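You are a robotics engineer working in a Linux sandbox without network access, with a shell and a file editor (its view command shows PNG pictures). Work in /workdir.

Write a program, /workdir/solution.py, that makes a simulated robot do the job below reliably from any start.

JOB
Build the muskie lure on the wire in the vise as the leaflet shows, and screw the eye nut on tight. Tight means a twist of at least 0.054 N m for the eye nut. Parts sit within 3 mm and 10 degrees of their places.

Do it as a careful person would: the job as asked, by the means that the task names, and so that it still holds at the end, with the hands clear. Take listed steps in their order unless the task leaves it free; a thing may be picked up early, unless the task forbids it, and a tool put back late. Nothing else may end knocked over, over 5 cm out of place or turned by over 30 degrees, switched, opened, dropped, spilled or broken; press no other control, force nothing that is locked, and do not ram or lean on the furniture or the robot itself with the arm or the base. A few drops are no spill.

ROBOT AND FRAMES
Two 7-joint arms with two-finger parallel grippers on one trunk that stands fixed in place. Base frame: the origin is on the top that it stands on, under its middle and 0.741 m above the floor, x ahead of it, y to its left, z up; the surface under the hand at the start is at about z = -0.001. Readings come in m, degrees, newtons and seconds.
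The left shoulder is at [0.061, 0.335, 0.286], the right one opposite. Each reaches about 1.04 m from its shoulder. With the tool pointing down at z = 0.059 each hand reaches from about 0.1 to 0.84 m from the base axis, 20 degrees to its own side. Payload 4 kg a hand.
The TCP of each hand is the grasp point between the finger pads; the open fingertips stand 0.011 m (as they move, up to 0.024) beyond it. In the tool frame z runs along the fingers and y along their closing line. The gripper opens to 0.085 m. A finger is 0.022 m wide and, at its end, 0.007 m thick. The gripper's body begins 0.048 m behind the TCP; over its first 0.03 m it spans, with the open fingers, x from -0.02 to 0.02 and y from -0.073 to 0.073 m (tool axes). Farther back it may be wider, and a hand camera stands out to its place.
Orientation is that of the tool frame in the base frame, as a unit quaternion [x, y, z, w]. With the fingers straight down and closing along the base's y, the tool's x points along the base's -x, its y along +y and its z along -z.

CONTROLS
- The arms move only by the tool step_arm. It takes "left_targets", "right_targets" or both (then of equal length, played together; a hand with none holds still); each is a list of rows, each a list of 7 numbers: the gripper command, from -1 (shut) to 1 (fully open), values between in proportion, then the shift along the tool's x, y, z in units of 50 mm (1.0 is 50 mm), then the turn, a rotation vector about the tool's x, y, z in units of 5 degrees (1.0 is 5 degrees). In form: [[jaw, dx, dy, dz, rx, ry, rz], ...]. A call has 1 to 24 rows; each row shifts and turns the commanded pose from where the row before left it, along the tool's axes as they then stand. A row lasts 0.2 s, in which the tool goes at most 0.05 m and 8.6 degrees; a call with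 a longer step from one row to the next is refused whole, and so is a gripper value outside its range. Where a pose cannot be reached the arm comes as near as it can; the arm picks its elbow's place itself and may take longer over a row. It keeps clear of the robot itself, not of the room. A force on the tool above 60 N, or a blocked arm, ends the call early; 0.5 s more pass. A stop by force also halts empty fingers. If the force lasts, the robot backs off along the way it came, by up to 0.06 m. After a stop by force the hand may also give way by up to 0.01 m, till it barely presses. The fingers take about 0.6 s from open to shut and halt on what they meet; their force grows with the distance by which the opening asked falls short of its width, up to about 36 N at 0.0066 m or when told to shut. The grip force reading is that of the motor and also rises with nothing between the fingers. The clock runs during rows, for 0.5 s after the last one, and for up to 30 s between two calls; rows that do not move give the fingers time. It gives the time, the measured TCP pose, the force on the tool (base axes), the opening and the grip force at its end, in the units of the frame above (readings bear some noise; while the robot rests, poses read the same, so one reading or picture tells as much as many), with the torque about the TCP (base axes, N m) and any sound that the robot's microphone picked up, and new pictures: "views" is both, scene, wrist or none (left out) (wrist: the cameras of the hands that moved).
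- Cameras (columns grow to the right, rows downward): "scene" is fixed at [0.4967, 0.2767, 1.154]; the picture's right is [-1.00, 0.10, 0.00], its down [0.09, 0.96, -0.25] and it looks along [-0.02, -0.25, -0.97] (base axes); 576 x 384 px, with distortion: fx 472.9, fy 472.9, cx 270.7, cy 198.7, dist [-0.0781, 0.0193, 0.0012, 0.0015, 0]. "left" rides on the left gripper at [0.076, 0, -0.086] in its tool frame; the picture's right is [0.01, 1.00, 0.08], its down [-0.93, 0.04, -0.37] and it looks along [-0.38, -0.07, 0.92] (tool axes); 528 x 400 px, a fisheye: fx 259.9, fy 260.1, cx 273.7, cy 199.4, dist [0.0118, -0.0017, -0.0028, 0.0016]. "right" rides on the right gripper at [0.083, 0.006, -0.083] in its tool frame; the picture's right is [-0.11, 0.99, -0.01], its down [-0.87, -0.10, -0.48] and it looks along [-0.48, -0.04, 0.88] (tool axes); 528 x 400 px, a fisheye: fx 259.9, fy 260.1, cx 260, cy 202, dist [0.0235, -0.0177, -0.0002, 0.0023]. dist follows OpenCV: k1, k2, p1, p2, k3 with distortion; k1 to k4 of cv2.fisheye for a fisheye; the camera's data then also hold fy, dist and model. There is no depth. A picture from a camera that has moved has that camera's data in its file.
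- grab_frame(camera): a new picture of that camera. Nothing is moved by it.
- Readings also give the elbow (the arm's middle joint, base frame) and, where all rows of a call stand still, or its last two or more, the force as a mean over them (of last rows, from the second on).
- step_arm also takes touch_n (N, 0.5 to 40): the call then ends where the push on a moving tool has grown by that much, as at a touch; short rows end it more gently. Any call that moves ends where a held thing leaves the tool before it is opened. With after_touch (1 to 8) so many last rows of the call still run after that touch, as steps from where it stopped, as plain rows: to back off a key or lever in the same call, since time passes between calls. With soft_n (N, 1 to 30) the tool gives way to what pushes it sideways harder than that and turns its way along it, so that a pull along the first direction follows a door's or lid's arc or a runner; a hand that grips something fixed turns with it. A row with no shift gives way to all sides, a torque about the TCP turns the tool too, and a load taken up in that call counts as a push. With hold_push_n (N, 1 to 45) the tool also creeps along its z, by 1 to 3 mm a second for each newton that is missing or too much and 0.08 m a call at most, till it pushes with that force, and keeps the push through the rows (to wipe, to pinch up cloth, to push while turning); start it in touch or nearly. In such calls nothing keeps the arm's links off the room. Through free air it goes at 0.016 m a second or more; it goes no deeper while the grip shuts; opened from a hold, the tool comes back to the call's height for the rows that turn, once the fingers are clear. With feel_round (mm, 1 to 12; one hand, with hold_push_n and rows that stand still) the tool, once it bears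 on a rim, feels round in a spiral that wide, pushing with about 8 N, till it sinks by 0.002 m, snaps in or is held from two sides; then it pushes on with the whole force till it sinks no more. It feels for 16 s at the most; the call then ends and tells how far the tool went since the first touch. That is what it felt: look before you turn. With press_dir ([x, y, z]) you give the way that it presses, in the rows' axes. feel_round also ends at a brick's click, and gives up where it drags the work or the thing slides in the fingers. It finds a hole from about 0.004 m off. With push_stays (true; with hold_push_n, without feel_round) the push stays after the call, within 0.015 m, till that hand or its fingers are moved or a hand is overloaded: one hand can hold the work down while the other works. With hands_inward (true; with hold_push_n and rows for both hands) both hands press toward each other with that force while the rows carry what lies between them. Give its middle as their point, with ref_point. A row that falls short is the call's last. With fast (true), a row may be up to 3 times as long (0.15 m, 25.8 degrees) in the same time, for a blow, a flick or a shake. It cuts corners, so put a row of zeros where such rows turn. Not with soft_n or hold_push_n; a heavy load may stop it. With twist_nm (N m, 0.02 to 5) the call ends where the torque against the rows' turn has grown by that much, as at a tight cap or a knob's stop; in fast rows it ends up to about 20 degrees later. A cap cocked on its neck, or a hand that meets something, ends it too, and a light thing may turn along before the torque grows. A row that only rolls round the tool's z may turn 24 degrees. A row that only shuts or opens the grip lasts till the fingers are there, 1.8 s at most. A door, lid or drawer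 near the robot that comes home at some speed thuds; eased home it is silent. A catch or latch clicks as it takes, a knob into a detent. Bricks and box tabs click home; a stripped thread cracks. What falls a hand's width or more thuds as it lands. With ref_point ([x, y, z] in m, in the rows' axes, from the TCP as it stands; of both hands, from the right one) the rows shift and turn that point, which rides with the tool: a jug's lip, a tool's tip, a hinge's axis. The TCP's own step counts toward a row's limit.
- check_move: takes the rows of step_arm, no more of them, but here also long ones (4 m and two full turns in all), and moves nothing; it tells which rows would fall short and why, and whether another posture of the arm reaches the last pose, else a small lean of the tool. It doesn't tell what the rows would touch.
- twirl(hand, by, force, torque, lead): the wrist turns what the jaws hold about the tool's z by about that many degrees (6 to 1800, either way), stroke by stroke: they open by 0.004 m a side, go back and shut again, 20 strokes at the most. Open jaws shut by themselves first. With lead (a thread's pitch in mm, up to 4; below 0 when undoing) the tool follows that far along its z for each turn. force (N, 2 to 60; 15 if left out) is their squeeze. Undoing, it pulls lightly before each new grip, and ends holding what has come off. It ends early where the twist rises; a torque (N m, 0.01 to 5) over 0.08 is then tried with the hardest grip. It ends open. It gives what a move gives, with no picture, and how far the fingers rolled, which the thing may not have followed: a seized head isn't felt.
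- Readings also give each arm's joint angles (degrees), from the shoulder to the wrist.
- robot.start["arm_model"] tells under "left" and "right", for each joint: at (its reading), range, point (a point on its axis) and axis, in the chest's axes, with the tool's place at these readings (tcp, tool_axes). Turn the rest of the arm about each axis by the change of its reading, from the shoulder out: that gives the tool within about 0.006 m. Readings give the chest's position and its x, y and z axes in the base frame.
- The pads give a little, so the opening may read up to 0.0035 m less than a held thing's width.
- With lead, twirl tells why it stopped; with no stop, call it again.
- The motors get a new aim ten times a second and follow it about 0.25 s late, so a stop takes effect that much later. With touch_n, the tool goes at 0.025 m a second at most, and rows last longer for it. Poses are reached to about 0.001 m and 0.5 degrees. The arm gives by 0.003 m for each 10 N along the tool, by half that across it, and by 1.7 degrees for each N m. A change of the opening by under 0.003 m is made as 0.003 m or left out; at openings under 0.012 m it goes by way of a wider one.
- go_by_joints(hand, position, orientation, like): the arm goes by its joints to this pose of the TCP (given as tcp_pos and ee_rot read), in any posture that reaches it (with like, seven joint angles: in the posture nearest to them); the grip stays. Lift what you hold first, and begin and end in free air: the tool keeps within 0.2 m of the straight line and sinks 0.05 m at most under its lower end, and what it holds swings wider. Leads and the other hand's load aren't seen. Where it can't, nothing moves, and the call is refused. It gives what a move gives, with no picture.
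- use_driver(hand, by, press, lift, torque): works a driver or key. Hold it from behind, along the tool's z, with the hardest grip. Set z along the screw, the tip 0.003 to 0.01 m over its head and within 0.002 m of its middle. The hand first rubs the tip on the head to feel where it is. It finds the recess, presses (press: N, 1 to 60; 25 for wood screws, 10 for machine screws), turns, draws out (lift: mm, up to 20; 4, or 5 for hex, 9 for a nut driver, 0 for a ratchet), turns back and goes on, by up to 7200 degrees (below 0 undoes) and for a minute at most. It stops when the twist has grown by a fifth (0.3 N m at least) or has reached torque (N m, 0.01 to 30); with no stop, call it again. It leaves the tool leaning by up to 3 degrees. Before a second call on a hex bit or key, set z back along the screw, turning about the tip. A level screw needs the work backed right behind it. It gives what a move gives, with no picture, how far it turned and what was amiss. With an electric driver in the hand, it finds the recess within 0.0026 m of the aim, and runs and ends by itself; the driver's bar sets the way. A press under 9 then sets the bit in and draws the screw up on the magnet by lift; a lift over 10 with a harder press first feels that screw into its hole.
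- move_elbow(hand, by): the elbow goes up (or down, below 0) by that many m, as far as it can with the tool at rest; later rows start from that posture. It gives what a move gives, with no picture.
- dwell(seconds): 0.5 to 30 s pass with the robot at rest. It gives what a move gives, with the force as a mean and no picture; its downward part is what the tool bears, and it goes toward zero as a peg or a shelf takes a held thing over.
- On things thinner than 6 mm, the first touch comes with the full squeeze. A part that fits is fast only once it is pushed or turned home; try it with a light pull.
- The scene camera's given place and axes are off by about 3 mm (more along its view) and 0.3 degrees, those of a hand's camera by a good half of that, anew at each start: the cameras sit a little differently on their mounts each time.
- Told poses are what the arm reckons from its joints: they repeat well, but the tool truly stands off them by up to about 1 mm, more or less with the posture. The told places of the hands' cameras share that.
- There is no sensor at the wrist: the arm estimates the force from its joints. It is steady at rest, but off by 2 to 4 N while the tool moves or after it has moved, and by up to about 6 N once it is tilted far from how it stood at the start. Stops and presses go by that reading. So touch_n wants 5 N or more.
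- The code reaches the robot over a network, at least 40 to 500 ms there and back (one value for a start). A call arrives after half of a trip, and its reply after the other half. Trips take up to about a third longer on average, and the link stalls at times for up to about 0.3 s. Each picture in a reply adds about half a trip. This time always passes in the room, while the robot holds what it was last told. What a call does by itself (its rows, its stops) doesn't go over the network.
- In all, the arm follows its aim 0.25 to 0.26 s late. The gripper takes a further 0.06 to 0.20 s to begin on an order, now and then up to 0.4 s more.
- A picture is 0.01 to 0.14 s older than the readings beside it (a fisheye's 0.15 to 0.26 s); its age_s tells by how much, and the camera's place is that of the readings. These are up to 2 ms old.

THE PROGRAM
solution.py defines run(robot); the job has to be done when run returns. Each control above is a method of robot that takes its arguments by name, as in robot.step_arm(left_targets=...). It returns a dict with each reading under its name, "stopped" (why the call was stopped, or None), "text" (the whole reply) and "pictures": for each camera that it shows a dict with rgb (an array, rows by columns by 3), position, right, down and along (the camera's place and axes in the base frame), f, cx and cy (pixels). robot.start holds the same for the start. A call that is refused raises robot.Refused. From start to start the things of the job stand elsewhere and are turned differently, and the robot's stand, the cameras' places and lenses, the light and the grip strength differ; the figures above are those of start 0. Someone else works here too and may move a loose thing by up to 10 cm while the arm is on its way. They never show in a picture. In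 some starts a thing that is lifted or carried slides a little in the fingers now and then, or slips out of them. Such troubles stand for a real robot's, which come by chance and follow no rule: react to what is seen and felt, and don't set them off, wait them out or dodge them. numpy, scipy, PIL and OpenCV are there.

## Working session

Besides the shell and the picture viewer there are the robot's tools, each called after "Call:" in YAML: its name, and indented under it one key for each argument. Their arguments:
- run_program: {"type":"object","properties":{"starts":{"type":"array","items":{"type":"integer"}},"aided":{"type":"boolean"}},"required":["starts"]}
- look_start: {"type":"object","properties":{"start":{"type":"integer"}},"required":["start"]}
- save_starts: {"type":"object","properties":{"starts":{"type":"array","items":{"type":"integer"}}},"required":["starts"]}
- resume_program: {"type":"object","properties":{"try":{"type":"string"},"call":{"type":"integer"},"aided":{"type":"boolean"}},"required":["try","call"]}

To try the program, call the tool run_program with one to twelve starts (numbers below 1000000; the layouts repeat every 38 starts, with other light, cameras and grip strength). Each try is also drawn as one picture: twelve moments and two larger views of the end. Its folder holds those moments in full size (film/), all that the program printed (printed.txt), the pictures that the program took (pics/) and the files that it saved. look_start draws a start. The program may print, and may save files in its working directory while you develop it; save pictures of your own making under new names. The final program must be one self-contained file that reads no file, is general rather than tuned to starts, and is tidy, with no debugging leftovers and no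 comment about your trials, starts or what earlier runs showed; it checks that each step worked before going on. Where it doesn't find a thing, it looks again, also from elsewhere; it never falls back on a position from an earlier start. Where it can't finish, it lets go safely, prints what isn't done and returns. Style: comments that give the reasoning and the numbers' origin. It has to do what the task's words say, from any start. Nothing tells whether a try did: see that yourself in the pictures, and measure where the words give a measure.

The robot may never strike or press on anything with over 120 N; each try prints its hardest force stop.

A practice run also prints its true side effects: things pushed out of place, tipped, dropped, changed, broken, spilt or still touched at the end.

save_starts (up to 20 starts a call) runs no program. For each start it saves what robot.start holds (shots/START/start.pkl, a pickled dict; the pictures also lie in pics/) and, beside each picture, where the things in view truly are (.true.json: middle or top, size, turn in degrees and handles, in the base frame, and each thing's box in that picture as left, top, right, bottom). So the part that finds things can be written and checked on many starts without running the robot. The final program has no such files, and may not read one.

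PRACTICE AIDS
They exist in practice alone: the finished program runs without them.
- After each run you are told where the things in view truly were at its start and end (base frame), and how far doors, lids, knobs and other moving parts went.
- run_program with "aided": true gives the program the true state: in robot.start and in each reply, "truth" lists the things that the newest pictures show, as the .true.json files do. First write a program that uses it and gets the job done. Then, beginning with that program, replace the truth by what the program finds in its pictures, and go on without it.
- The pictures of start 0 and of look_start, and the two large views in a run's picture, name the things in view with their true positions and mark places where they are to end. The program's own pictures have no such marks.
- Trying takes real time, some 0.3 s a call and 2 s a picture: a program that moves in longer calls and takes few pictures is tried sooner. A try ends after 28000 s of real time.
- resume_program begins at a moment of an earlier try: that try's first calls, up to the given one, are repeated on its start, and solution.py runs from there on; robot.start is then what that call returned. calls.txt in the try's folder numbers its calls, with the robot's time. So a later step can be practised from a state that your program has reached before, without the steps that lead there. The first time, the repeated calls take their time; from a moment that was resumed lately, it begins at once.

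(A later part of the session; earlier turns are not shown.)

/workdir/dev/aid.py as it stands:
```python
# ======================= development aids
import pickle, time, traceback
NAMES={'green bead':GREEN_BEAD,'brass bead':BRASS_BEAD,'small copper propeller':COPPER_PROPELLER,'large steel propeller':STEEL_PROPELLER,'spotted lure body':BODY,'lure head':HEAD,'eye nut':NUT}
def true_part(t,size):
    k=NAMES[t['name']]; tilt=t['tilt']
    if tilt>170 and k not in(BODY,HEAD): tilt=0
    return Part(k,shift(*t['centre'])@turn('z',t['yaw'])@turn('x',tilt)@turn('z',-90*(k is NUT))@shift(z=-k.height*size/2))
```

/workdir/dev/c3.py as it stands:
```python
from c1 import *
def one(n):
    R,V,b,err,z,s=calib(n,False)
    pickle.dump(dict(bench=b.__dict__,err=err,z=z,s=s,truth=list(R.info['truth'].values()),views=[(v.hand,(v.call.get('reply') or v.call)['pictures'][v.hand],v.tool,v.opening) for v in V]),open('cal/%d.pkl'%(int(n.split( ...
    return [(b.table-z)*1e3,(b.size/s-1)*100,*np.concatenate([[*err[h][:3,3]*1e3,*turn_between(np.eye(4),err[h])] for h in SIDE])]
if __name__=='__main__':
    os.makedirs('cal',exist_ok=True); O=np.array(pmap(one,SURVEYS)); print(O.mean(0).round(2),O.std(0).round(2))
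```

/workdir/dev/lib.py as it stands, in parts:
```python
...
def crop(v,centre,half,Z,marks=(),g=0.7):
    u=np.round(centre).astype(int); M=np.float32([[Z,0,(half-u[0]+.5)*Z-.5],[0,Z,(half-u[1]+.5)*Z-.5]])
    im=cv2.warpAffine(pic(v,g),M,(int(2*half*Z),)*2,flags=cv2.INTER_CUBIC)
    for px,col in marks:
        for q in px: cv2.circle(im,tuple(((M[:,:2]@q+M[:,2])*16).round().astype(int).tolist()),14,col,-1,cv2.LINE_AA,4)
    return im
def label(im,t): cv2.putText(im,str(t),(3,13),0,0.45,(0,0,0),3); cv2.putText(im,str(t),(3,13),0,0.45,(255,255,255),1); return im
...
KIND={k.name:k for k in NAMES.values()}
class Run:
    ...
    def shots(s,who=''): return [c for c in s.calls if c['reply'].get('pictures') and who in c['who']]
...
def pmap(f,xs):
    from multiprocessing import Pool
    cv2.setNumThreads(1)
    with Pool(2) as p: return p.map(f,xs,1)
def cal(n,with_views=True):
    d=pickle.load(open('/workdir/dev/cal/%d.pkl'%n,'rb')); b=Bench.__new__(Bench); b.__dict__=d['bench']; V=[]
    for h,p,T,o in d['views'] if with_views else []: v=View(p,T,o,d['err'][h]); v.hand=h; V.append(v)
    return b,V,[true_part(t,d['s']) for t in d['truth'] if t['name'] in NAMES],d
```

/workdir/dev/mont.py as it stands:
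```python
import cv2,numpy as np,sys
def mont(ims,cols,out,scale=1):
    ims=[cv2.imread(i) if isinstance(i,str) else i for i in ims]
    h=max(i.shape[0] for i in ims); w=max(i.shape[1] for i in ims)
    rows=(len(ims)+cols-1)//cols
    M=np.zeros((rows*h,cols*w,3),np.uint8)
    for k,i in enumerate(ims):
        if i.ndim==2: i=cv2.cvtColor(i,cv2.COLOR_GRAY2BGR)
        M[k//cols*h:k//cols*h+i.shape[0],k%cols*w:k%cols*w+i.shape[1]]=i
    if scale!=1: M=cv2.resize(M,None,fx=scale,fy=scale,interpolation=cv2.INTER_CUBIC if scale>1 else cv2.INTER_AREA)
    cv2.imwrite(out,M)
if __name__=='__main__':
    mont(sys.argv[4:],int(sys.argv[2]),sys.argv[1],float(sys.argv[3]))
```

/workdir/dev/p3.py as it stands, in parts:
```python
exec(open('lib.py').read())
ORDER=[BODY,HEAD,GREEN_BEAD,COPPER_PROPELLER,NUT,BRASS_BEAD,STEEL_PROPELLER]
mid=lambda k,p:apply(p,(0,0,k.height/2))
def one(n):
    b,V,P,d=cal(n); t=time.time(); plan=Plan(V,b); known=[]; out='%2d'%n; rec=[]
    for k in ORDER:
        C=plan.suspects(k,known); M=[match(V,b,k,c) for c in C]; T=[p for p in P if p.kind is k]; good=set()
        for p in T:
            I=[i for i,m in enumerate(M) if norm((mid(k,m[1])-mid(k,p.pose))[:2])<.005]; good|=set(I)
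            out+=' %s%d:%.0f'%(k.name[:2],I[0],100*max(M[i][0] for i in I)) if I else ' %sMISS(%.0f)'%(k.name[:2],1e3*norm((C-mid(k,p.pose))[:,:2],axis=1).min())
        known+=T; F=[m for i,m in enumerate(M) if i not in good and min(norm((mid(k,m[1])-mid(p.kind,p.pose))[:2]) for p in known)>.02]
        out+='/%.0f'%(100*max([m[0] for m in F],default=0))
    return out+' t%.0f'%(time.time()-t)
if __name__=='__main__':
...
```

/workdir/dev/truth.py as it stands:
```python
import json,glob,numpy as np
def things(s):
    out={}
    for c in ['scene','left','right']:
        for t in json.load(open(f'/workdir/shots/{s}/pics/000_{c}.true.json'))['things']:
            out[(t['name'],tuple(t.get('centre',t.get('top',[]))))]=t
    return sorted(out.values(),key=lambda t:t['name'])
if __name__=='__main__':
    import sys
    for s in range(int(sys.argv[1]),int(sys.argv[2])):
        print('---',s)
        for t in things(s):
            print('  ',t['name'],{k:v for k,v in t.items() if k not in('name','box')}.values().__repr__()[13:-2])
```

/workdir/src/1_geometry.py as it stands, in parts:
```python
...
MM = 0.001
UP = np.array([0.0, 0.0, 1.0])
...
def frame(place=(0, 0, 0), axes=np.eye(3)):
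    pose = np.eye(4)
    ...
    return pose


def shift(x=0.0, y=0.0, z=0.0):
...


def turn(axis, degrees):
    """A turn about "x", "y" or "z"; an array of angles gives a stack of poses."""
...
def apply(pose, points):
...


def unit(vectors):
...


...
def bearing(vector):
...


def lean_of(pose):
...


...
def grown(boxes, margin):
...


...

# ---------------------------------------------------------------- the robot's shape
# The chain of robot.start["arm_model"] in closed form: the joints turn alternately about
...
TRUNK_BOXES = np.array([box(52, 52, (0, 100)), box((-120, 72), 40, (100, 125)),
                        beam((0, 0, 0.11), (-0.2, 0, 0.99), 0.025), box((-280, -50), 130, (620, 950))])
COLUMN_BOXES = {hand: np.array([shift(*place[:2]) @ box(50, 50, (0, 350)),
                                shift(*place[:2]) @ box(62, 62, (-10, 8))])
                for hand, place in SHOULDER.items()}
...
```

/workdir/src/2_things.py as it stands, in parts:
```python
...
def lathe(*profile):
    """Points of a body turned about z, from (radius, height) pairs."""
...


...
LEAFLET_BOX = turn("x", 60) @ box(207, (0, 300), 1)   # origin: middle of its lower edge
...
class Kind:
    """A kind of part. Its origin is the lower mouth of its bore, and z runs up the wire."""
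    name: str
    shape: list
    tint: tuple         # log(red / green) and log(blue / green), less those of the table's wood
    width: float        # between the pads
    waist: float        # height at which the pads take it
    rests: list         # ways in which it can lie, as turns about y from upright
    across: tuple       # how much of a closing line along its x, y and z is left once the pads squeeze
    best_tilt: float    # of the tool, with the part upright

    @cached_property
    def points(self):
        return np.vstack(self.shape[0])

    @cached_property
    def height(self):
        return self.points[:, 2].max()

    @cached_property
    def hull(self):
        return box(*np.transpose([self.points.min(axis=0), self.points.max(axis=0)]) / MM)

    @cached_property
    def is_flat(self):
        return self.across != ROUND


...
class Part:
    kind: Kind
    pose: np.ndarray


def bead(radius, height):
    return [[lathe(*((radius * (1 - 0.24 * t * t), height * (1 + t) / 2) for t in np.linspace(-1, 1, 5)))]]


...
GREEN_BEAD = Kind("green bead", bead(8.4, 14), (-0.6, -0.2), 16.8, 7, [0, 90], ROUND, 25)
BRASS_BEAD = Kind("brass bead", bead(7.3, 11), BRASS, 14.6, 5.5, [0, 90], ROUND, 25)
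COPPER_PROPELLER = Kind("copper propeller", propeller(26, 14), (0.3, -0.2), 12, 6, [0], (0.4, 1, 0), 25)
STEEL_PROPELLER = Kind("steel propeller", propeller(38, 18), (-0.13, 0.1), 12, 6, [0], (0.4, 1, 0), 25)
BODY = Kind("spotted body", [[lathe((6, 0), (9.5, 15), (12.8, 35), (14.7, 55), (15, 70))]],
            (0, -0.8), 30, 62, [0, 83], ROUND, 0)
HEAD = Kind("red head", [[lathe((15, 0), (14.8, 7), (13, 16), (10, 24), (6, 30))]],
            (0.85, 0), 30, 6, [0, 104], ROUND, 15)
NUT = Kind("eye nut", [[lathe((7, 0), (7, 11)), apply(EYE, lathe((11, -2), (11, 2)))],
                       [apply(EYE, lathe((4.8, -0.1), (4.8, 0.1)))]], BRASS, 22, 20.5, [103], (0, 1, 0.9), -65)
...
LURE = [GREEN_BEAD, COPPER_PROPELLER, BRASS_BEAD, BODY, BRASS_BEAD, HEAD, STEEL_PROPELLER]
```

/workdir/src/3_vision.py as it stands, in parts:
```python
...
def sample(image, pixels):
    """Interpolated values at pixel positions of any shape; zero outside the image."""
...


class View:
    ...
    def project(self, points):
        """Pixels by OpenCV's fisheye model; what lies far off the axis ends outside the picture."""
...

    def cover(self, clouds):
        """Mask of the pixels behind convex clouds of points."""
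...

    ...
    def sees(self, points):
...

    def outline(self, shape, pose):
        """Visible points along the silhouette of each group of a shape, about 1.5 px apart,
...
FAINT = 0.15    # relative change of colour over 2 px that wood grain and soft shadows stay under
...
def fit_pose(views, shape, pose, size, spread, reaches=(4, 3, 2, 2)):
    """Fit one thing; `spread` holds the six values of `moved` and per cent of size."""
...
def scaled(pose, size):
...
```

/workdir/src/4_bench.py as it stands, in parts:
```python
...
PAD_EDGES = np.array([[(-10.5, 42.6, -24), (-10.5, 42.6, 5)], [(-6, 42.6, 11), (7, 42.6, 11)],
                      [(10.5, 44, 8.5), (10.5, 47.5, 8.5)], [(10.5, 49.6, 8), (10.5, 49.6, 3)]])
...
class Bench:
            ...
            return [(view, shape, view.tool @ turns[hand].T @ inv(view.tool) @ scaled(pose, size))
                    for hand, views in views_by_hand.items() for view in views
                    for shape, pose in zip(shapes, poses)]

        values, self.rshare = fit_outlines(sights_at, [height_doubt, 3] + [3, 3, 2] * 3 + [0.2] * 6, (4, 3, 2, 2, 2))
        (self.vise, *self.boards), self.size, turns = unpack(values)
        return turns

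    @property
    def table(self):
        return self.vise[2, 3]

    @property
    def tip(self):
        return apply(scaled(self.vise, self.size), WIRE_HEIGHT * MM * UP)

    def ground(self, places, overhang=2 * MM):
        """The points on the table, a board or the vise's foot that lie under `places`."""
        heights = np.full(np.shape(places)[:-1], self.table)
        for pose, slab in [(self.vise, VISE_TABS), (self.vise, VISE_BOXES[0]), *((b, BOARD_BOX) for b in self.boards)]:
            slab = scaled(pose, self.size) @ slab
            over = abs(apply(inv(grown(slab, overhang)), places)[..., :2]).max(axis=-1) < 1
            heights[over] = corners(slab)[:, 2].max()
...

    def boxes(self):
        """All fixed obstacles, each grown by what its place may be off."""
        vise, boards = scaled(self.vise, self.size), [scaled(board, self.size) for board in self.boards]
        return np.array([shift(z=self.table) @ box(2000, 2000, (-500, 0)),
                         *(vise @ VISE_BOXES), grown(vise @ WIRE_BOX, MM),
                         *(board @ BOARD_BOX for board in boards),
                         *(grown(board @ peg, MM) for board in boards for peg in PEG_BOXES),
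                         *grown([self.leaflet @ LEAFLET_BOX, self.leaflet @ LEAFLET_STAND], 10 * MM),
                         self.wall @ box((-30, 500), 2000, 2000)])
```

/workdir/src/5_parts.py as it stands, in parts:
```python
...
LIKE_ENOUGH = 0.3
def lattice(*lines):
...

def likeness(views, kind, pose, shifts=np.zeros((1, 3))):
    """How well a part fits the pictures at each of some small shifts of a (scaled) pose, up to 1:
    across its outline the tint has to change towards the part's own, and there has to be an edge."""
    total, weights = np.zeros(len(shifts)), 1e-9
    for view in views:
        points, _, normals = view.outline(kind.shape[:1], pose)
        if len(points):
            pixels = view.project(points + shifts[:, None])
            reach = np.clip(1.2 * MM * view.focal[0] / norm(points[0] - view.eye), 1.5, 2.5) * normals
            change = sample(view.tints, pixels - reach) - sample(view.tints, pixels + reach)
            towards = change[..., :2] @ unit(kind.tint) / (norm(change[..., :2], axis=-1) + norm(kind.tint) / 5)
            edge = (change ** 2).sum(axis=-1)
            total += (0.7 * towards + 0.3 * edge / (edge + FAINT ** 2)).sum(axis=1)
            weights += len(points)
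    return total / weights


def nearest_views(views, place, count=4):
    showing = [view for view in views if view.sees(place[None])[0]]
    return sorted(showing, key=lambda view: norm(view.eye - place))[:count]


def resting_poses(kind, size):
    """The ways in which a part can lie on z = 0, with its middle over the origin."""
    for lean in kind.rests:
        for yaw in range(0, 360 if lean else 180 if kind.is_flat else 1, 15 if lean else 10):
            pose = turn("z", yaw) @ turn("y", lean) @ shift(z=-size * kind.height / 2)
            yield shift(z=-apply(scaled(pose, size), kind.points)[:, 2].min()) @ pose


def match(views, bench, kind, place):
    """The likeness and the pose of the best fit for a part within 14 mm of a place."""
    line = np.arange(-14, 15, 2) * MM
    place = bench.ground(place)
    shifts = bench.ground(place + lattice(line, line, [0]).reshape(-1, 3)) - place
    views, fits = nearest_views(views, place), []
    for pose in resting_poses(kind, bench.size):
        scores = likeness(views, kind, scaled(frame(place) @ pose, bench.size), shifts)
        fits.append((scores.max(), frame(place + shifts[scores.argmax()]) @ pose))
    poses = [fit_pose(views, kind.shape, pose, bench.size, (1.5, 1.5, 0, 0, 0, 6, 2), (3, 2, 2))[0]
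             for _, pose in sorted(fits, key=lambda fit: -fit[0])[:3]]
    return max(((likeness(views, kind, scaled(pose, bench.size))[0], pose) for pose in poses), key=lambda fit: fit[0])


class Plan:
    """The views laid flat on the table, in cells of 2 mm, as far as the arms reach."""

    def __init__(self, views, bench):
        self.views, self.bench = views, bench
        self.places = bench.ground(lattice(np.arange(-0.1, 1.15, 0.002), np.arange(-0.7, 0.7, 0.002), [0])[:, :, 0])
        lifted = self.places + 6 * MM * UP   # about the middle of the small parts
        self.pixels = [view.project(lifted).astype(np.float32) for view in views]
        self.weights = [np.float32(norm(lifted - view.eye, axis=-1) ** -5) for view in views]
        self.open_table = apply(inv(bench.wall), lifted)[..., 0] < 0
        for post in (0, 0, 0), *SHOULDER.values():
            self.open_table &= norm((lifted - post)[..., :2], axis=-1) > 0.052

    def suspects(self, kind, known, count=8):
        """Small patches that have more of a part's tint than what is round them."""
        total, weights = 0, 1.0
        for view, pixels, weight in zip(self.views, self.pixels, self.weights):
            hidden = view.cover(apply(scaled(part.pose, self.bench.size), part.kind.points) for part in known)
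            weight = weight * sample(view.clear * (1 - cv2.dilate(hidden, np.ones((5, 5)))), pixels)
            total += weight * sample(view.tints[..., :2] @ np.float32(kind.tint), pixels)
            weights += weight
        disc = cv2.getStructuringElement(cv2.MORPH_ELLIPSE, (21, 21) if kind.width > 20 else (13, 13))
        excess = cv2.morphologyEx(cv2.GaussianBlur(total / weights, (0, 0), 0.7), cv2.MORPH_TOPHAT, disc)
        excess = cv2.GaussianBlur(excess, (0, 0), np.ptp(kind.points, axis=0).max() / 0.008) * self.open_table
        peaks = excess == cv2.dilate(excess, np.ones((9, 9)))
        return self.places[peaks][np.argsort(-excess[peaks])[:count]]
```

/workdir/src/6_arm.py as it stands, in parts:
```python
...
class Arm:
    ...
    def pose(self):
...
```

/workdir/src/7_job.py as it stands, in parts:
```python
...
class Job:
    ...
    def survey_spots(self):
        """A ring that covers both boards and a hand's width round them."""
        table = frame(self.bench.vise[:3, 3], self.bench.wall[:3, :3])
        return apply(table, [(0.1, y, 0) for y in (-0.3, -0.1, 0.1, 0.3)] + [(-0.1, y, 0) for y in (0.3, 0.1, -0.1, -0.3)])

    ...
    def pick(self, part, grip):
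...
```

View /workdir/view/a.png

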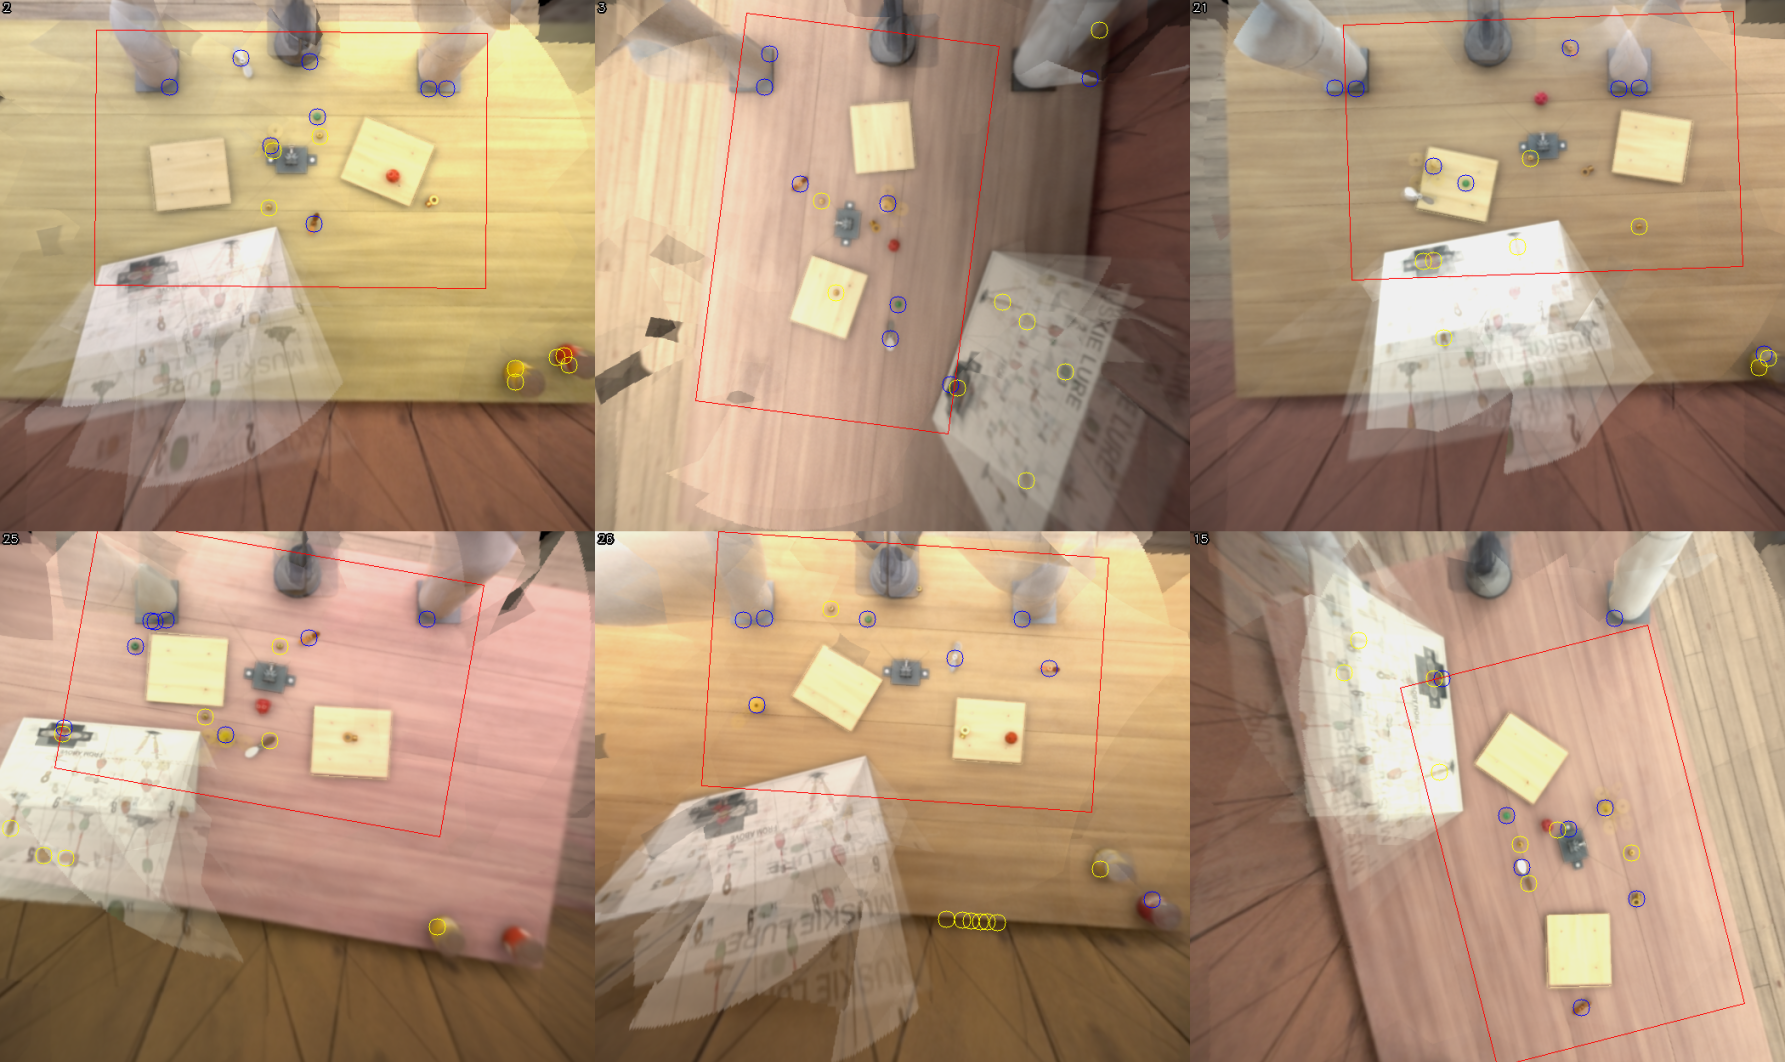

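```bash
cd /workdir; python3 - <<'E'
p='src/1_geometry.py'; s=open(p).read()
s=s.replace("""# ---------------------------------------------------------------- the robot's shape""","""def hidden(points, eye, boxes):
    \"\"\"Whether a box lies on the line from the eye to each point.\"\"\"
    behind = False
    for to_cube in inv(boxes):
        start = apply(to_cube, eye)
        way = apply(to_cube, points) - start + 1e-9
        enter, leave = (-np.sign(way) - start) / way, (np.sign(way) - start) / way
        behind = behind | (enter.max(axis=-1, initial=0) < leave.min(axis=-1, initial=1))
    return behind


# ---------------------------------------------------------------- the robot's shape""")
open(p,'w').write(s)
p='src/4_bench.py'; s=open(p).read()
s=s.replace("""    def boxes(self):""","""    def shows(self, view, points):
        \"\"\"Whether points are in a picture, and behind neither the leaflet nor the robot's posts.\"\"\"
        screens = np.vstack([[self.leaflet @ LEAFLET_BOX], TRUNK_BOXES[:2], *COLUMN_BOXES.values()])
        return view.sees(points) & ~hidden(points, view.eye, grown(screens, 2 * MM))

    def boxes(self):""")
open(p,'w').write(s)
p='src/5_parts.py'; s=open(p).read()
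s=s.replace("np.zeros(len(shifts)), 1e-9","np.zeros(len(shifts)), 8   # a speck of a few pixels proves little")
s=s.replace("""def nearest_views(views, place, count=4):
    showing = [view for view in views if view.sees(place[None])[0]]""","""def nearest_views(views, bench, place, count=4):
    showing = [view for view in views if bench.shows(view, place[None])[0]]""")
s=s.replace("nearest_views(views, place), []","nearest_views(views, bench, place), []")
s=s.replace("""    line = np.arange(-14, 15, 2) * MM
""","""    line = np.arange(-1, 1.01, 0.1) * max(0.015, kind.length / 3)
""").replace("a part within 14 mm of a place","a part near a place")
a=s.index('class Plan')
s=s[:a]+'''class Map:
    """The views laid flat on the table, in cells of 2 mm, out to `margin` beyond the boards."""

    def __init__(self, views, bench, margin):
        self.bench, self.layers = bench, []
        cells = lattice(*(np.arange(-half - margin, half + margin, 0.002) for half in (0.2, 0.38)), [0])
        self.places = bench.ground(apply(bench.middle, cells[:, :, 0]))
        lifted = self.places + 6 * MM * UP   # about the middle of the small parts
        for view in views:
            weight = np.float32(bench.shows(view, lifted) / norm(lifted - view.eye, axis=-1) ** 5)
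            if weight.any():
                pixels = np.float32(view.project(lifted))
                tints = sample(view.tints, pixels)[..., :2]
                self.layers.append((view, pixels, tints - np.median(tints[weight > 0], axis=0), weight))

    def suspects(self, kind, known, count=6):
        """Small patches that have more of a part's tint than what is round them."""
        total, weights = 0, 1.0
        for view, pixels, tints, weight in self.layers:
            taken = view.cover(apply(scaled(part.pose, self.bench.size), part.kind.points) for part in known)
            weight = weight * (1 - sample(cv2.dilate(taken, np.ones((5, 5))), pixels))
            total, weights = total + weight * (tints @ np.float32(kind.tint)), weights + weight
        disc = cv2.getStructuringElement(cv2.MORPH_ELLIPSE, (21, 21) if kind.width > 20 else (13, 13))
        excess = cv2.morphologyEx(cv2.GaussianBlur(total / weights, (0, 0), 0.7), cv2.MORPH_TOPHAT, disc)
        excess = cv2.GaussianBlur(excess, (0, 0), kind.length / 0.008)
        peaks = excess == cv2.dilate(excess, np.ones((9, 9)))
        return self.places[peaks][np.argsort(-excess[peaks])[:count]]
'''
open(p,'w').write(s)
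p='src/2_things.py'; s=open(p).read()
s=s.replace("""    @cached_property
    def hull""","""    @cached_property
    def length(self):
        return np.ptp(self.points, axis=0).max()

    @cached_property
    def hull""")
open(p,'w').write(s)
p='src/4_bench.py'; s=open(p).read()
s=s.replace("""    @property
    def tip(self):""","""    @property
    def middle(self):
        \"\"\"The middle of the work, with x across the table towards the wall.\"\"\"
        return frame(self.vise[:3, 3], self.wall[:3, :3])

    @property
    def tip(self):""")
open(p,'w').write(s)
p='src/7_job.py'; s=open(p).read()
s=s.replace("""        table = frame(self.bench.vise[:3, 3], self.bench.wall[:3, :3])
        return apply(table, ""","""        return apply(self.bench.middle, """)
open(p,'w').write(s)
E
cd dev; sed -i 's/Plan(V,b)/Map(V,b,.1)/' p3.py; python3 p3.py
```

```text
 0 sp0:85/37 re0:76/33 gr0:73/37 co0:78/50 ey0:76/53 br1:70 br0:68/49 st1:67/43 t14
 1 sp0:73/32 re0:78/30 gr0:79/38 co0:85/42 ey0:83/36 br1:72 br0:75/0 st1:72/46 t18
 2 sp0:71/24 re0:75/30 gr0:76/24 co0:82/41 ey0:71/36 br1:74 br0:73/40 st0:70/36 t16
 3 sp0:74/32 re0:76/25 gr0:78/28 co0:79/41 ey0:81/34 br0:73 br1:71/26 st0:62/36 t15
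 4 sp0:81/35 re0:76/38 gr0:73/27 co0:81/42 ey0:69/39 br0:77 br1:76/38 st0:61/40 t16
 5 sp1:68/33 re0:71/26 gr0:72/36 co1:74/36 ey0:85/34 br1:75 br0:75/14 st0:76/41 t18
 6 sp1:64/27 re0:74/24 gr0:79/34 co0:57/34 ey0:74/38 br1:69 br0:72/30 st0:69/39 t16
 7 sp1:69/28 re0:75/27 gr0:76/39 co0:76/27 ey0:65/44 br0:77 br1:75/32 st0:71/44 t14
 8 sp0:72/32 re0:77/24 gr0:77/38 co0:79/32 ey0:76/33 br0:72 br1:72/32 st0:68/40 t16
 9 sp0:79/27 re0:69/25 gr0:79/37 co0:75/38 ey0:78/38 br1:72 br0:75/42 st0:58/44 t16
10 sp0:71/40 re0:71/38 gr0:75/28 co0:78/50 ey0:72/50 br2:68 br1:69/43 st0:64/57 t12
11 sp0:80/31 re0:78/35 gr0:77/40 co0:80/49 ey0:74/43 br0:80 br1:69/34 st1:48/42 t15
12 sp0:78/31 re0:75/28 gr0:80/42 co0:73/36 ey0:79/43 br1:81 br0:82/32 st0:48/40 t15
13 sp0:86/25 re0:81/28 gr0:80/30 co0:80/40 ey0:80/37 br1:80 br0:78/27 st0:52/41 t15
14 sp0:71/25 re0:74/18 gr0:78/43 co0:68/33 ey0:77/36 br0:74 br1:75/24 st0:71/37 t17
15 sp0:81/29 re0:69/25 gr0:82/46 co0:77/42 ey0:84/44 br0:82 br1:82/56 st0:53/35 t15
16 sp1:73/32 re0:71/23 gr0:75/25 co0:77/33 ey0:67/41 br0:77 br1:71/36 st0:65/40 t17
17 sp1:73/31 re0:74/27 gr0:69/36 co0:81/35 ey0:82/40 br0:80 br1:80/31 st0:68/45 t15
18 sp0:85/31 re0:72/22 gr0:80/34 co0:76/40 ey2:75/43 br1:79 br0:81/29 st0:73/39 t17
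19 sp0:83/30 re0:71/23 gr0:74/33 co0:77/42 ey0:70/36 br1:70 br0:75/26 st0:60/36 t17
20 sp0:81/27 re0:77/25 gr0:78/28 co0:78/36 ey0:84/37 br0:81 br1:81/34 st0:70/32 t17
21 sp0:65/21 re0:76/26 gr0:78/27 co0:68/41 ey2:68/45 br0:80 br1:72/35 st1:65/41 t14
22 sp0:79/29 re0:76/30 gr0:75/39 co0:76/45 ey0:79/42 br0:79 br1:77/24 st0:78/38 t16
23 sp0:82/29 re0:79/30 gr0:75/34 co1:76/40 ey0:80/39 br0:72 br1:75/36 st0:65/40 t15
24 sp0:68/25 re0:71/20 gr0:77/39 co0:71/30 ey0:73/40 br0:79 br1:76/0 st0:79/45 t12
25 sp0:87/29 re0:78/28 gr0:78/40 co0:75/38 ey2:73/47 br1:77 br0:80/58 st0:46/47 t17
26 sp0:77/25 re0:71/30 gr0:76/31 co0:75/40 eyMISS(7)/52 br0:72 br1:63/42 st0:72/45 t12
27 sp0:78/35 re0:71/27 gr0:75/37 co0:80/36 ey0:77/37 br0:73 br1:71/9 st0:62/37 t14
28 sp0:75/25 re0:80/29 gr0:72/30 co0:76/39 ey0:71/42 br0:73 br1:74/33 st0:79/40 t18
29 sp1:69/29 re0:76/27 gr0:78/31 co0:80/38 ey0:72/39 br1:78 br0:77/33 st0:78/39 t17
30 sp0:84/33 re0:75/27 gr0:77/43 co0:75/47 ey0:80/40 br1:74 br0:76/27 st1:61/39 t17
31 sp0:76/26 re0:55/24 gr0:79/35 co0:76/39 ey0:77/33 br1:72 br0:71/33 st0:73/42 t15
32 sp0:74/27 re0:73/34 gr0:75/33 co0:68/36 ey0:78/32 br0:69 br1:67/38 st0:62/35 t13
33 sp0:78/26 re0:76/27 gr0:76/38 co0:76/43 ey2:70/41 br0:81 br1:81/23 st0:55/41 t19
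34 sp1:60/26 re0:76/32 gr0:77/32 co0:82/33 ey0:78/34 br1:72 br0:72/35 st0:55/39 t19
35 sp0:77/27 re0:74/27 gr0:79/34 co0:82/43 ey0:78/41 br0:81 br1:78/38 st1:62/38 t15
36 sp0:70/26 re0:73/26 gr0:73/27 co0:77/38 ey0:77/37 br0:76 br1:74/35 st0:72/42 t14
37 sp0:81/32 re0:76/25 gr0:79/27 co0:81/37 ey0:79/37 br1:78 br0:80/32 st0:72/34 t19
```

```bash
cd /workdir/dev; cat >> lib.py <<'E'
def Run2(n):
    R=Run(n); b,_,_,d=cal(int(n.split('start')[1]),False); R.err=d['err']; R.bench=b; R.size=d['s']; return R
E
python3 - <<'E'
exec(open('lib.py').read())
ims={}
for n in (0,3,8):
    R=Run2('021_start%d'%n); seen=set()
    for c in R.shots('pick'):
        if not c['held']: last=c; continue
        k=KIND[c['wanted'][0]]
        if k in seen: continue
        seen.add(k)
        for cc in (last,c):
            v=R.view(cc); T=[true_part(t,R.size) for t in v.truth if NAMES.get(t['name']) is k]
            if not T: continue
            p=min(T,key=lambda p:norm((p.pose-v.tool)[:3,3])); q,_,sh=fit_pose([v],k.shape,p.pose,R.size,(1,1,0,0,0,2,0))
            px=v.outline(k.shape,scaled(q,R.size))[1]; h=int(np.ptp(px,axis=0).max()/2+8)
            if cc is last or k.is_flat and k is not NUT: ims.setdefault(k.name,[]).append(label(cv2.resize(crop(v,(px.max(0)+px.min(0))/2,h,150/h,[(px[::3],(0,0,255))]),(300,300)),'%.2f'%sh))
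mont(ims['copper propeller']+ims['steel propeller']+[ims[k][1] for k in ('green bead','brass bead','spotted body','red head','eye nut')]+[ims['spotted body'][0]],6,'../view/a.png')
E
```

```text
(no output)
```

View /workdir/view/a.png

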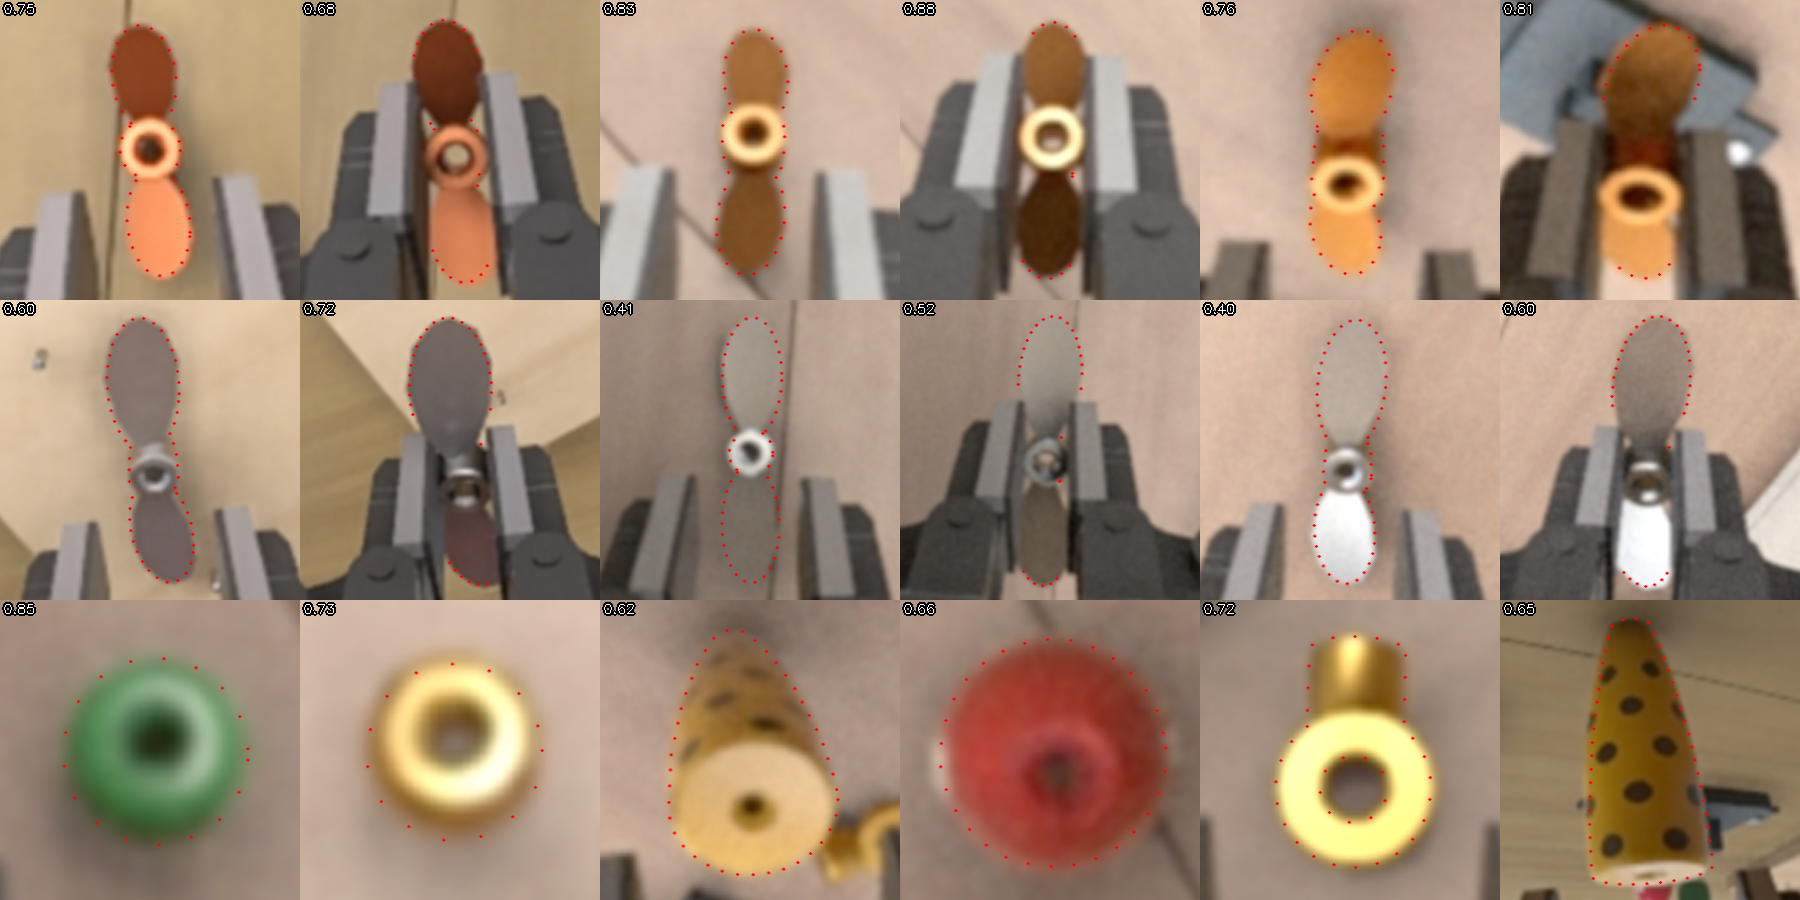

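```bash
cd /workdir; python3 - <<'E'
p='src/5_parts.py'; s=open(p).read()
a=s.index('def likeness'); b=s.index('def nearest_views')
s=s[:a]+'''def bore_shows(view, kind, pose, shifts):
    """From -1 to 1: whether a mouth of the bore that faces the camera is darker than its lip."""
    facing = unit(pose[:3, 2]) @ unit(view.eye - pose[:3, 3])
    mouth = apply(pose @ shift(z=kind.height * (facing > 0)), lathe((4.5, 0), (0.5, 0))[::3])
    lip, hole = np.hsplit(sample(view.tints, view.project(mouth + shifts[:, None]))[..., 2], 2)
    return facing ** 4 * np.clip((lip - hole) / FAINT - 1, -1, 1).mean(axis=1)


def likeness(views, kind, pose, shifts=np.zeros((1, 3))):
    """How well a part fits the pictures at each of some small shifts of a (scaled) pose, up to about
    1: across its outline the tint has to change towards the part's own, and there has to be an edge."""
    total, count = np.zeros(len(shifts)), 8   # a speck of a few pixels proves little
    for view, (group, inward) in itertools.product(views, zip(kind.shape, (1, -1))):
        points, _, normals = view.outline([group], pose)
        if len(points):
            pixels = view.project(points + shifts[:, None])
            reach = inward * normals * np.clip(1.2 * MM * view.focal[0] / norm(points[0] - view.eye), 1.5, 2.5)
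            change = sample(view.tints, pixels - reach) - sample(view.tints, pixels + reach)
            towards = change[..., :2] @ unit(kind.tint) / (norm(change[..., :2], axis=-1) + norm(kind.tint) / 5)
            edge = (change ** 2).sum(axis=-1)
            total += (0.6 * towards + 0.4 * edge / (edge + FAINT ** 2)).sum(axis=1)
            total += 0.15 * len(points) * bore_shows(view, kind, pose, shifts)
            count += len(points)
    return total / count


'''+s[b:]
s+='''

def search(views, bench, kinds, known, margin):
    """Look for one part of each of `kinds`, away from the `known` ones. Plain ones go first, and
    their places are then ruled out for those that could be taken for them."""
    table, found = Map(views, bench, margin), []
    for kind in sorted(kinds, key=[BODY, HEAD, GREEN_BEAD, COPPER_PROPELLER, NUT, BRASS_BEAD, STEEL_PROPELLER].index):
        fits = [match(views, bench, kind, place) for place in table.suspects(kind, known + found)]
        fits = [(score, part) for score, part in fits
                if all(norm((part.middle - other.middle)[:2]) > 0.45 * MM * (kind.width + other.kind.width)
                       for other in known + found)]
        score, part = max(fits, key=lambda fit: fit[0], default=(0, None))
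        if score > LIKE_ENOUGH:
            found.append(part); part.fits = fits
    return found
'''
s=s.replace("""    return max(((likeness(views, kind, scaled(pose, bench.size))[0], pose) for pose in poses), key=lambda fit: fit[0])""","""    return max(((likeness(views, kind, scaled(pose, bench.size))[0], Part(kind, pose)) for pose in poses),
               key=lambda fit: fit[0])""")
open(p,'w').write(s)
p='src/2_things.py'; s=open(p).read()
s=s.replace("""    pose: np.ndarray
""","""    pose: np.ndarray

    @property
    def middle(self):
        return apply(self.pose, self.kind.height / 2 * UP)
""")
open(p,'w').write(s)
E
cd dev; cat > p3.py <<'E'
exec(open('lib.py').read())
def one(n):
    b,V,P,d=cal(n); t=time.time(); F=search(V,b,LURE+[NUT],[],.1); out='%2d'%n; ims=[]; st=[]
    for f in F:
        k=f.kind; p=min([p for p in P if p.kind is k],key=lambda p:norm(p.middle-f.middle)); e=norm(p.middle-f.middle)*1e3
        sc=max(s for s,_ in f.fits); fs=max([s for s,q in f.fits if min(norm((q.middle-p.middle)[:2]) for p in P if p.kind is k)>.02],default=0)
        ax=2 if k is NUT else 0; dy=(bearing(f.pose[:3,ax])-bearing(p.pose[:3,ax])+90)%180-90 if k.is_flat else 0
        if k is NUT and f.pose[:3,2]@p.pose[:3,2]<0: dy+=180
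        st.append((k.name,sc,fs))
        if e>4 or sc-fs<.15 or sc<.58 or abs(dy)>8 or abs(lean_of(f.pose)-lean_of(p.pose))>5:
            out+=' %s:%.0f/%.0f e%.0f y%.0f l%.0f/%.0f'%(k.name[:3],sc*100,fs*100,e,dy,lean_of(f.pose),lean_of(p.pose))
            for v in nearest_views(V,b,p.middle,2): ims.append(label(crop(v,v.project(p.middle),30,3,[(v.outline(k.shape,scaled(f.pose,b.size))[1][::2],(0,0,255))]),n))
    return out+(' n=%d'%len(F) if len(F)<8 else ''),ims,st
if __name__=='__main__':
    O=pmap(one,[int(a) for a in sys.argv[1:]] or range(38))
    for x in O:
        if len(x[0])>2: print(x[0])
    for k in KIND: a=np.array([s[1:] for x in O for s in x[2] if s[0]==k]); print(k,np.percentile(a[:,0],[0,10,50]).round(2),np.percentile(a[:,1],[50,90,100]).round(2))
    mont(sum([x[1] for x in O],[]),10,'../view/a.png')
E
python3 p3.py
```

```text
 1 bra:86/71 e1 y0 l0/0 bra:83/71 e1 y0 l0/0
 4 gre:83/42 e5 y0 l0/0 bra:84/39 e4 y0 l0/0
 5 red:71/28 e7 y0 l104/17
10 eye:71/47 e2 y179 l103/103
11 bra:73/59 e3 y0 l0/0 ste:50/41 e3 y1 l0/0
13 ste:57/38 e1 y-1 l0/0
15 eye:76/41 e1 y-9 l103/103 ste:58/37 e1 y0 l0/0
19 eye:65/33 e3 y-3 l103/88
23 eye:69/34 e4 y-4 l103/78
25 ste:47/44 e4 y7 l0/0
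26 eye:47/47 e351 y-19 l103/103 bra:73/73 e363 y0 l90/0
27 bra:83/76 e1 y0 l0/0 bra:81/76 e0 y0 l0/0
28 bra:84/35 e4 y0 l0/0
32 cop:65/39 e6 y-3 l0/34
green bead [0.75 0.83 0.87] [0.44 0.53 0.55]
brass bead [0.7  0.77 0.83] [0.35 0.58 0.76]
copper propeller [0.63 0.8  0.87] [0.41 0.47 0.53]
steel propeller [0.47 0.61 0.76] [0.38 0.44 0.52]
spotted body [0.72 0.77 0.86] [0.31 0.35 0.42]
red head [0.61 0.81 0.85] [0.29 0.36 0.42]
eye nut [0.47 0.65 0.72] [0.36 0.42 0.47]
```

View /workdir/view/a.png

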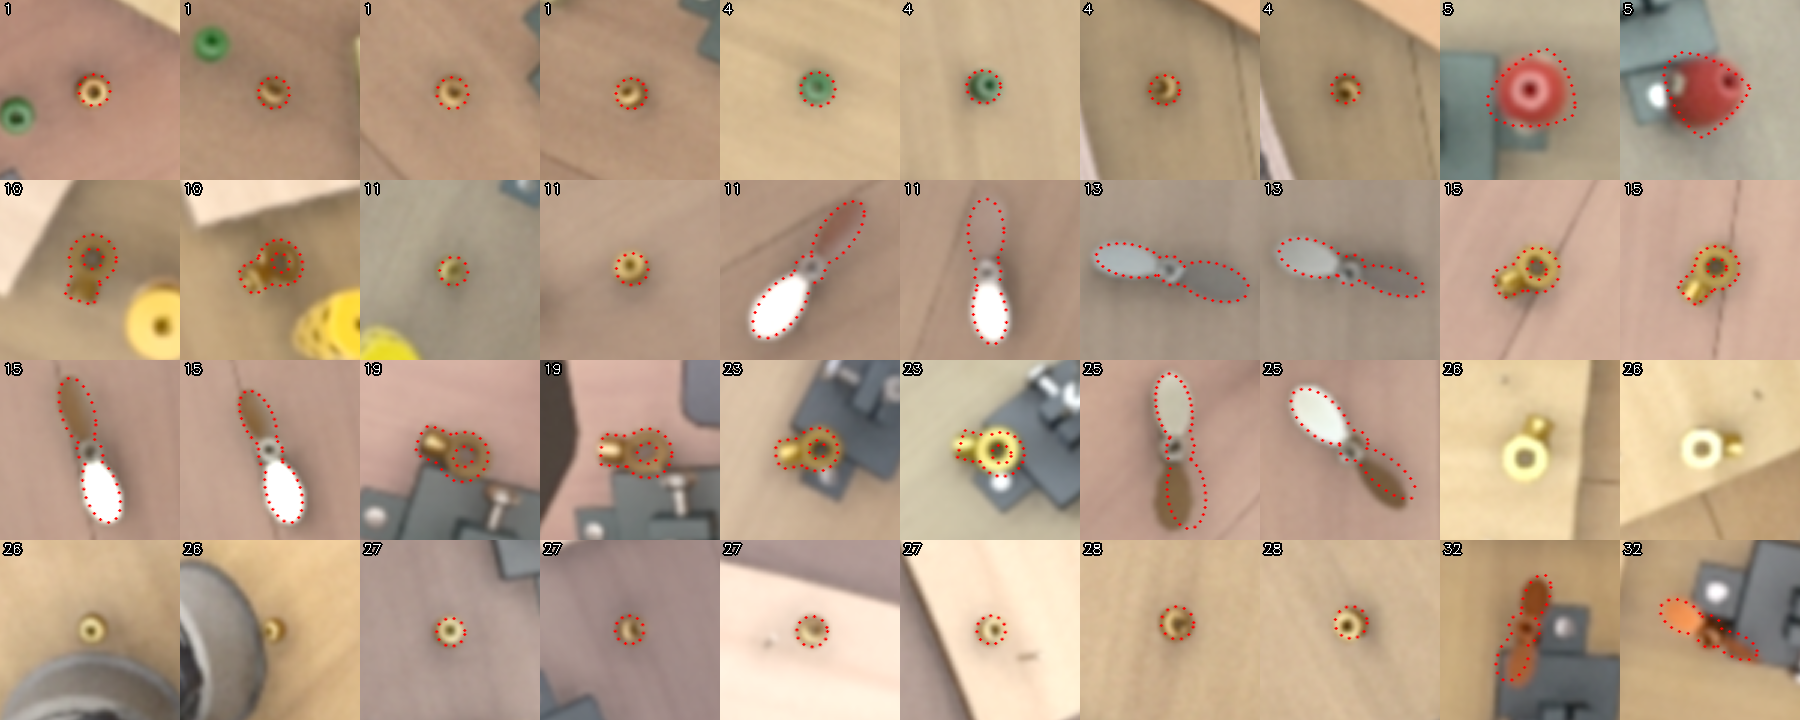

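```bash
cd /workdir
python3 - <<'E'
p='src/5_parts.py'; s=open(p).read()
s=s.replace("""            change = sample(view.tints, pixels - reach) - sample(view.tints, pixels + reach)
            towards = change[..., :2] @ unit(kind.tint) / (norm(change[..., :2], axis=-1) + norm(kind.tint) / 5)
            edge = (change ** 2).sum(axis=-1)
            total += (0.6 * towards + 0.4 * edge / (edge + FAINT ** 2)).sum(axis=1)
""","""            across, along = (sample(view.tints, pixels - step) - sample(view.tints, pixels + step)
                             for step in (reach, reach[:, ::-1] * (1, -1)))
            towards = across[..., :2] @ unit(kind.tint) / (norm(across[..., :2], axis=-1) + norm(kind.tint) / 5)
            edge = across ** 2 @ (4, 4, 1) / ((across ** 2 + 4 * along ** 2) @ (4, 4, 1) + FAINT ** 2)
            total += (trust * towards + (1 - trust) * edge).sum(axis=1)
""")
s=s.replace("""    for view, (group, inward)""","""    trust = min(1.2 * norm(kind.tint), 0.6)   # pale metal takes on the tint of what it mirrors
    for view, (group, inward)""")
a=s.index('def resting_poses'); b=s.index('class Map')
s=s[:a]+'''def resting_poses(kind, lean, size):
    """A part lying on z = 0 at all yaws that differ, with its middle over the origin."""
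    for yaw in range(0, 360 if lean else 180 if kind.is_flat else 1, 15 if kind.length < 0.04 else 8):
        pose = turn("z", yaw) @ turn("y", lean) @ shift(z=-size * kind.height / 2)
        yield shift(z=-apply(scaled(pose, size), kind.points)[:, 2].min()) @ pose


def polish(views, bench, kind, pose):
    """Likeness and part after fitting the outline. By a step, a part may lean on its edge."""
    def standing(pose):
        points = apply(scaled(pose, bench.size), kind.points)
        return shift(z=(bench.ground(points, -MM) - points)[:, 2].max()) @ pose

    def rated(pose, handicap):
        return likeness(views, kind, scaled(pose, bench.size))[0] - handicap, Part(kind, pose)

    fits = [rated(fit_pose(views, kind.shape, pose, bench.size, (1.5, 1.5, 0, 0, 0, 6, 2), (3, 2, 2))[0], 0)]
    if bench.is_by_step(apply(scaled(pose, bench.size), kind.points)):
        for reaches in (4, 3), (3, 2):
            pose = standing(fit_pose(views, kind.shape, pose, bench.size, (2, 2, 2, 12, 12, 6, 1), reaches)[0])
        fits.append(rated(fit_pose(views, kind.shape, pose, bench.size, (1.5, 1.5, 0, 0, 0, 3, 1), (2, 2))[0], 0.02))
    return likeliest(fits)


def likeliest(fits):
    return max(fits, key=lambda fit: fit[0], default=(0, None))


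def match(views, bench, kind, place):
    """Likeness and part for the best fit near a place."""
    line = np.arange(-1, 1.01, 0.1) * max(0.015, kind.length / 3)
    place = bench.ground(place)
    shifts = bench.ground(place + lattice(line, line, [0]).reshape(-1, 3)) - place
    views, fits = nearest_views(views, bench, place), []
    for lean in kind.rests:
        rough = []
        for pose in resting_poses(kind, lean, bench.size):
            scores = likeness(views, kind, scaled(frame(place) @ pose, bench.size), shifts)
            rough.append((scores.max(), frame(place + shifts[scores.argmax()]) @ pose))
        fits.append(polish(views, bench, kind, likeliest(rough)[1]))
    return likeliest(fits)


'''+s[b:]
a=s.index("        fits = [(score, part) for"); b=s.index("        if score > LIKE")
s=s[:a]+'''        hulls = [inv(grown(scaled(other.pose, bench.size) @ other.kind.hull, 2 * MM)) for other in known + found]
        fits = [fit for fit in fits if all(abs(apply(hull, fit[1].middle)).max() > 1 for hull in hulls)]
        score, part = likeliest(fits)
'''+s[b:]
s=s.replace("count=6)","count=5)")
open(p,'w').write(s)
p='src/4_bench.py'; s=open(p).read()
s=s.replace("""    def shows(self""","""    def is_by_step(self, points):
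        return self.ground(points, 3 * MM)[:, 2].max() > self.ground(points, -3 * MM)[:, 2].min()

    def shows(self""")
open(p,'w').write(s)
E
cd dev; sed -i 's/if e>4 or sc-fs<.15 or sc<.58 or abs(dy)>8 or/if e>5 or sc-fs<.15 or sc<.58 or abs(dy)>10 or 3<lean_of(p.pose)<100 or/' p3.py; time python3 p3.py
```

```text
 5 red:79/24 e2 y0 l10/17
10 eye:67/32 e3 y178 l103/103
19 eye:57/29 e3 y-4 l103/88
23 eye:63/32 e2 y-6 l88/78
26 eye:50/42 e1 y-3 l103/103
32 cop:68/27 e4 y-5 l17/34
green bead [0.75 0.81 0.86] [0.42 0.54 0.56]
brass bead [0.66 0.73 0.81] [0.31 0.37 0.46]
copper propeller [0.6  0.76 0.82] [0.34 0.38 0.42]
steel propeller [0.58 0.65 0.76] [0.3  0.38 0.44]
spotted body [0.74 0.78 0.86] [0.26 0.3  0.34]
red head [0.59 0.78 0.83] [0.26 0.29 0.35]
eye nut [0.5  0.63 0.7 ] [0.31 0.34 0.42]
real	7m7.427s
user	13m53.729s
sys	0m2.476s
```

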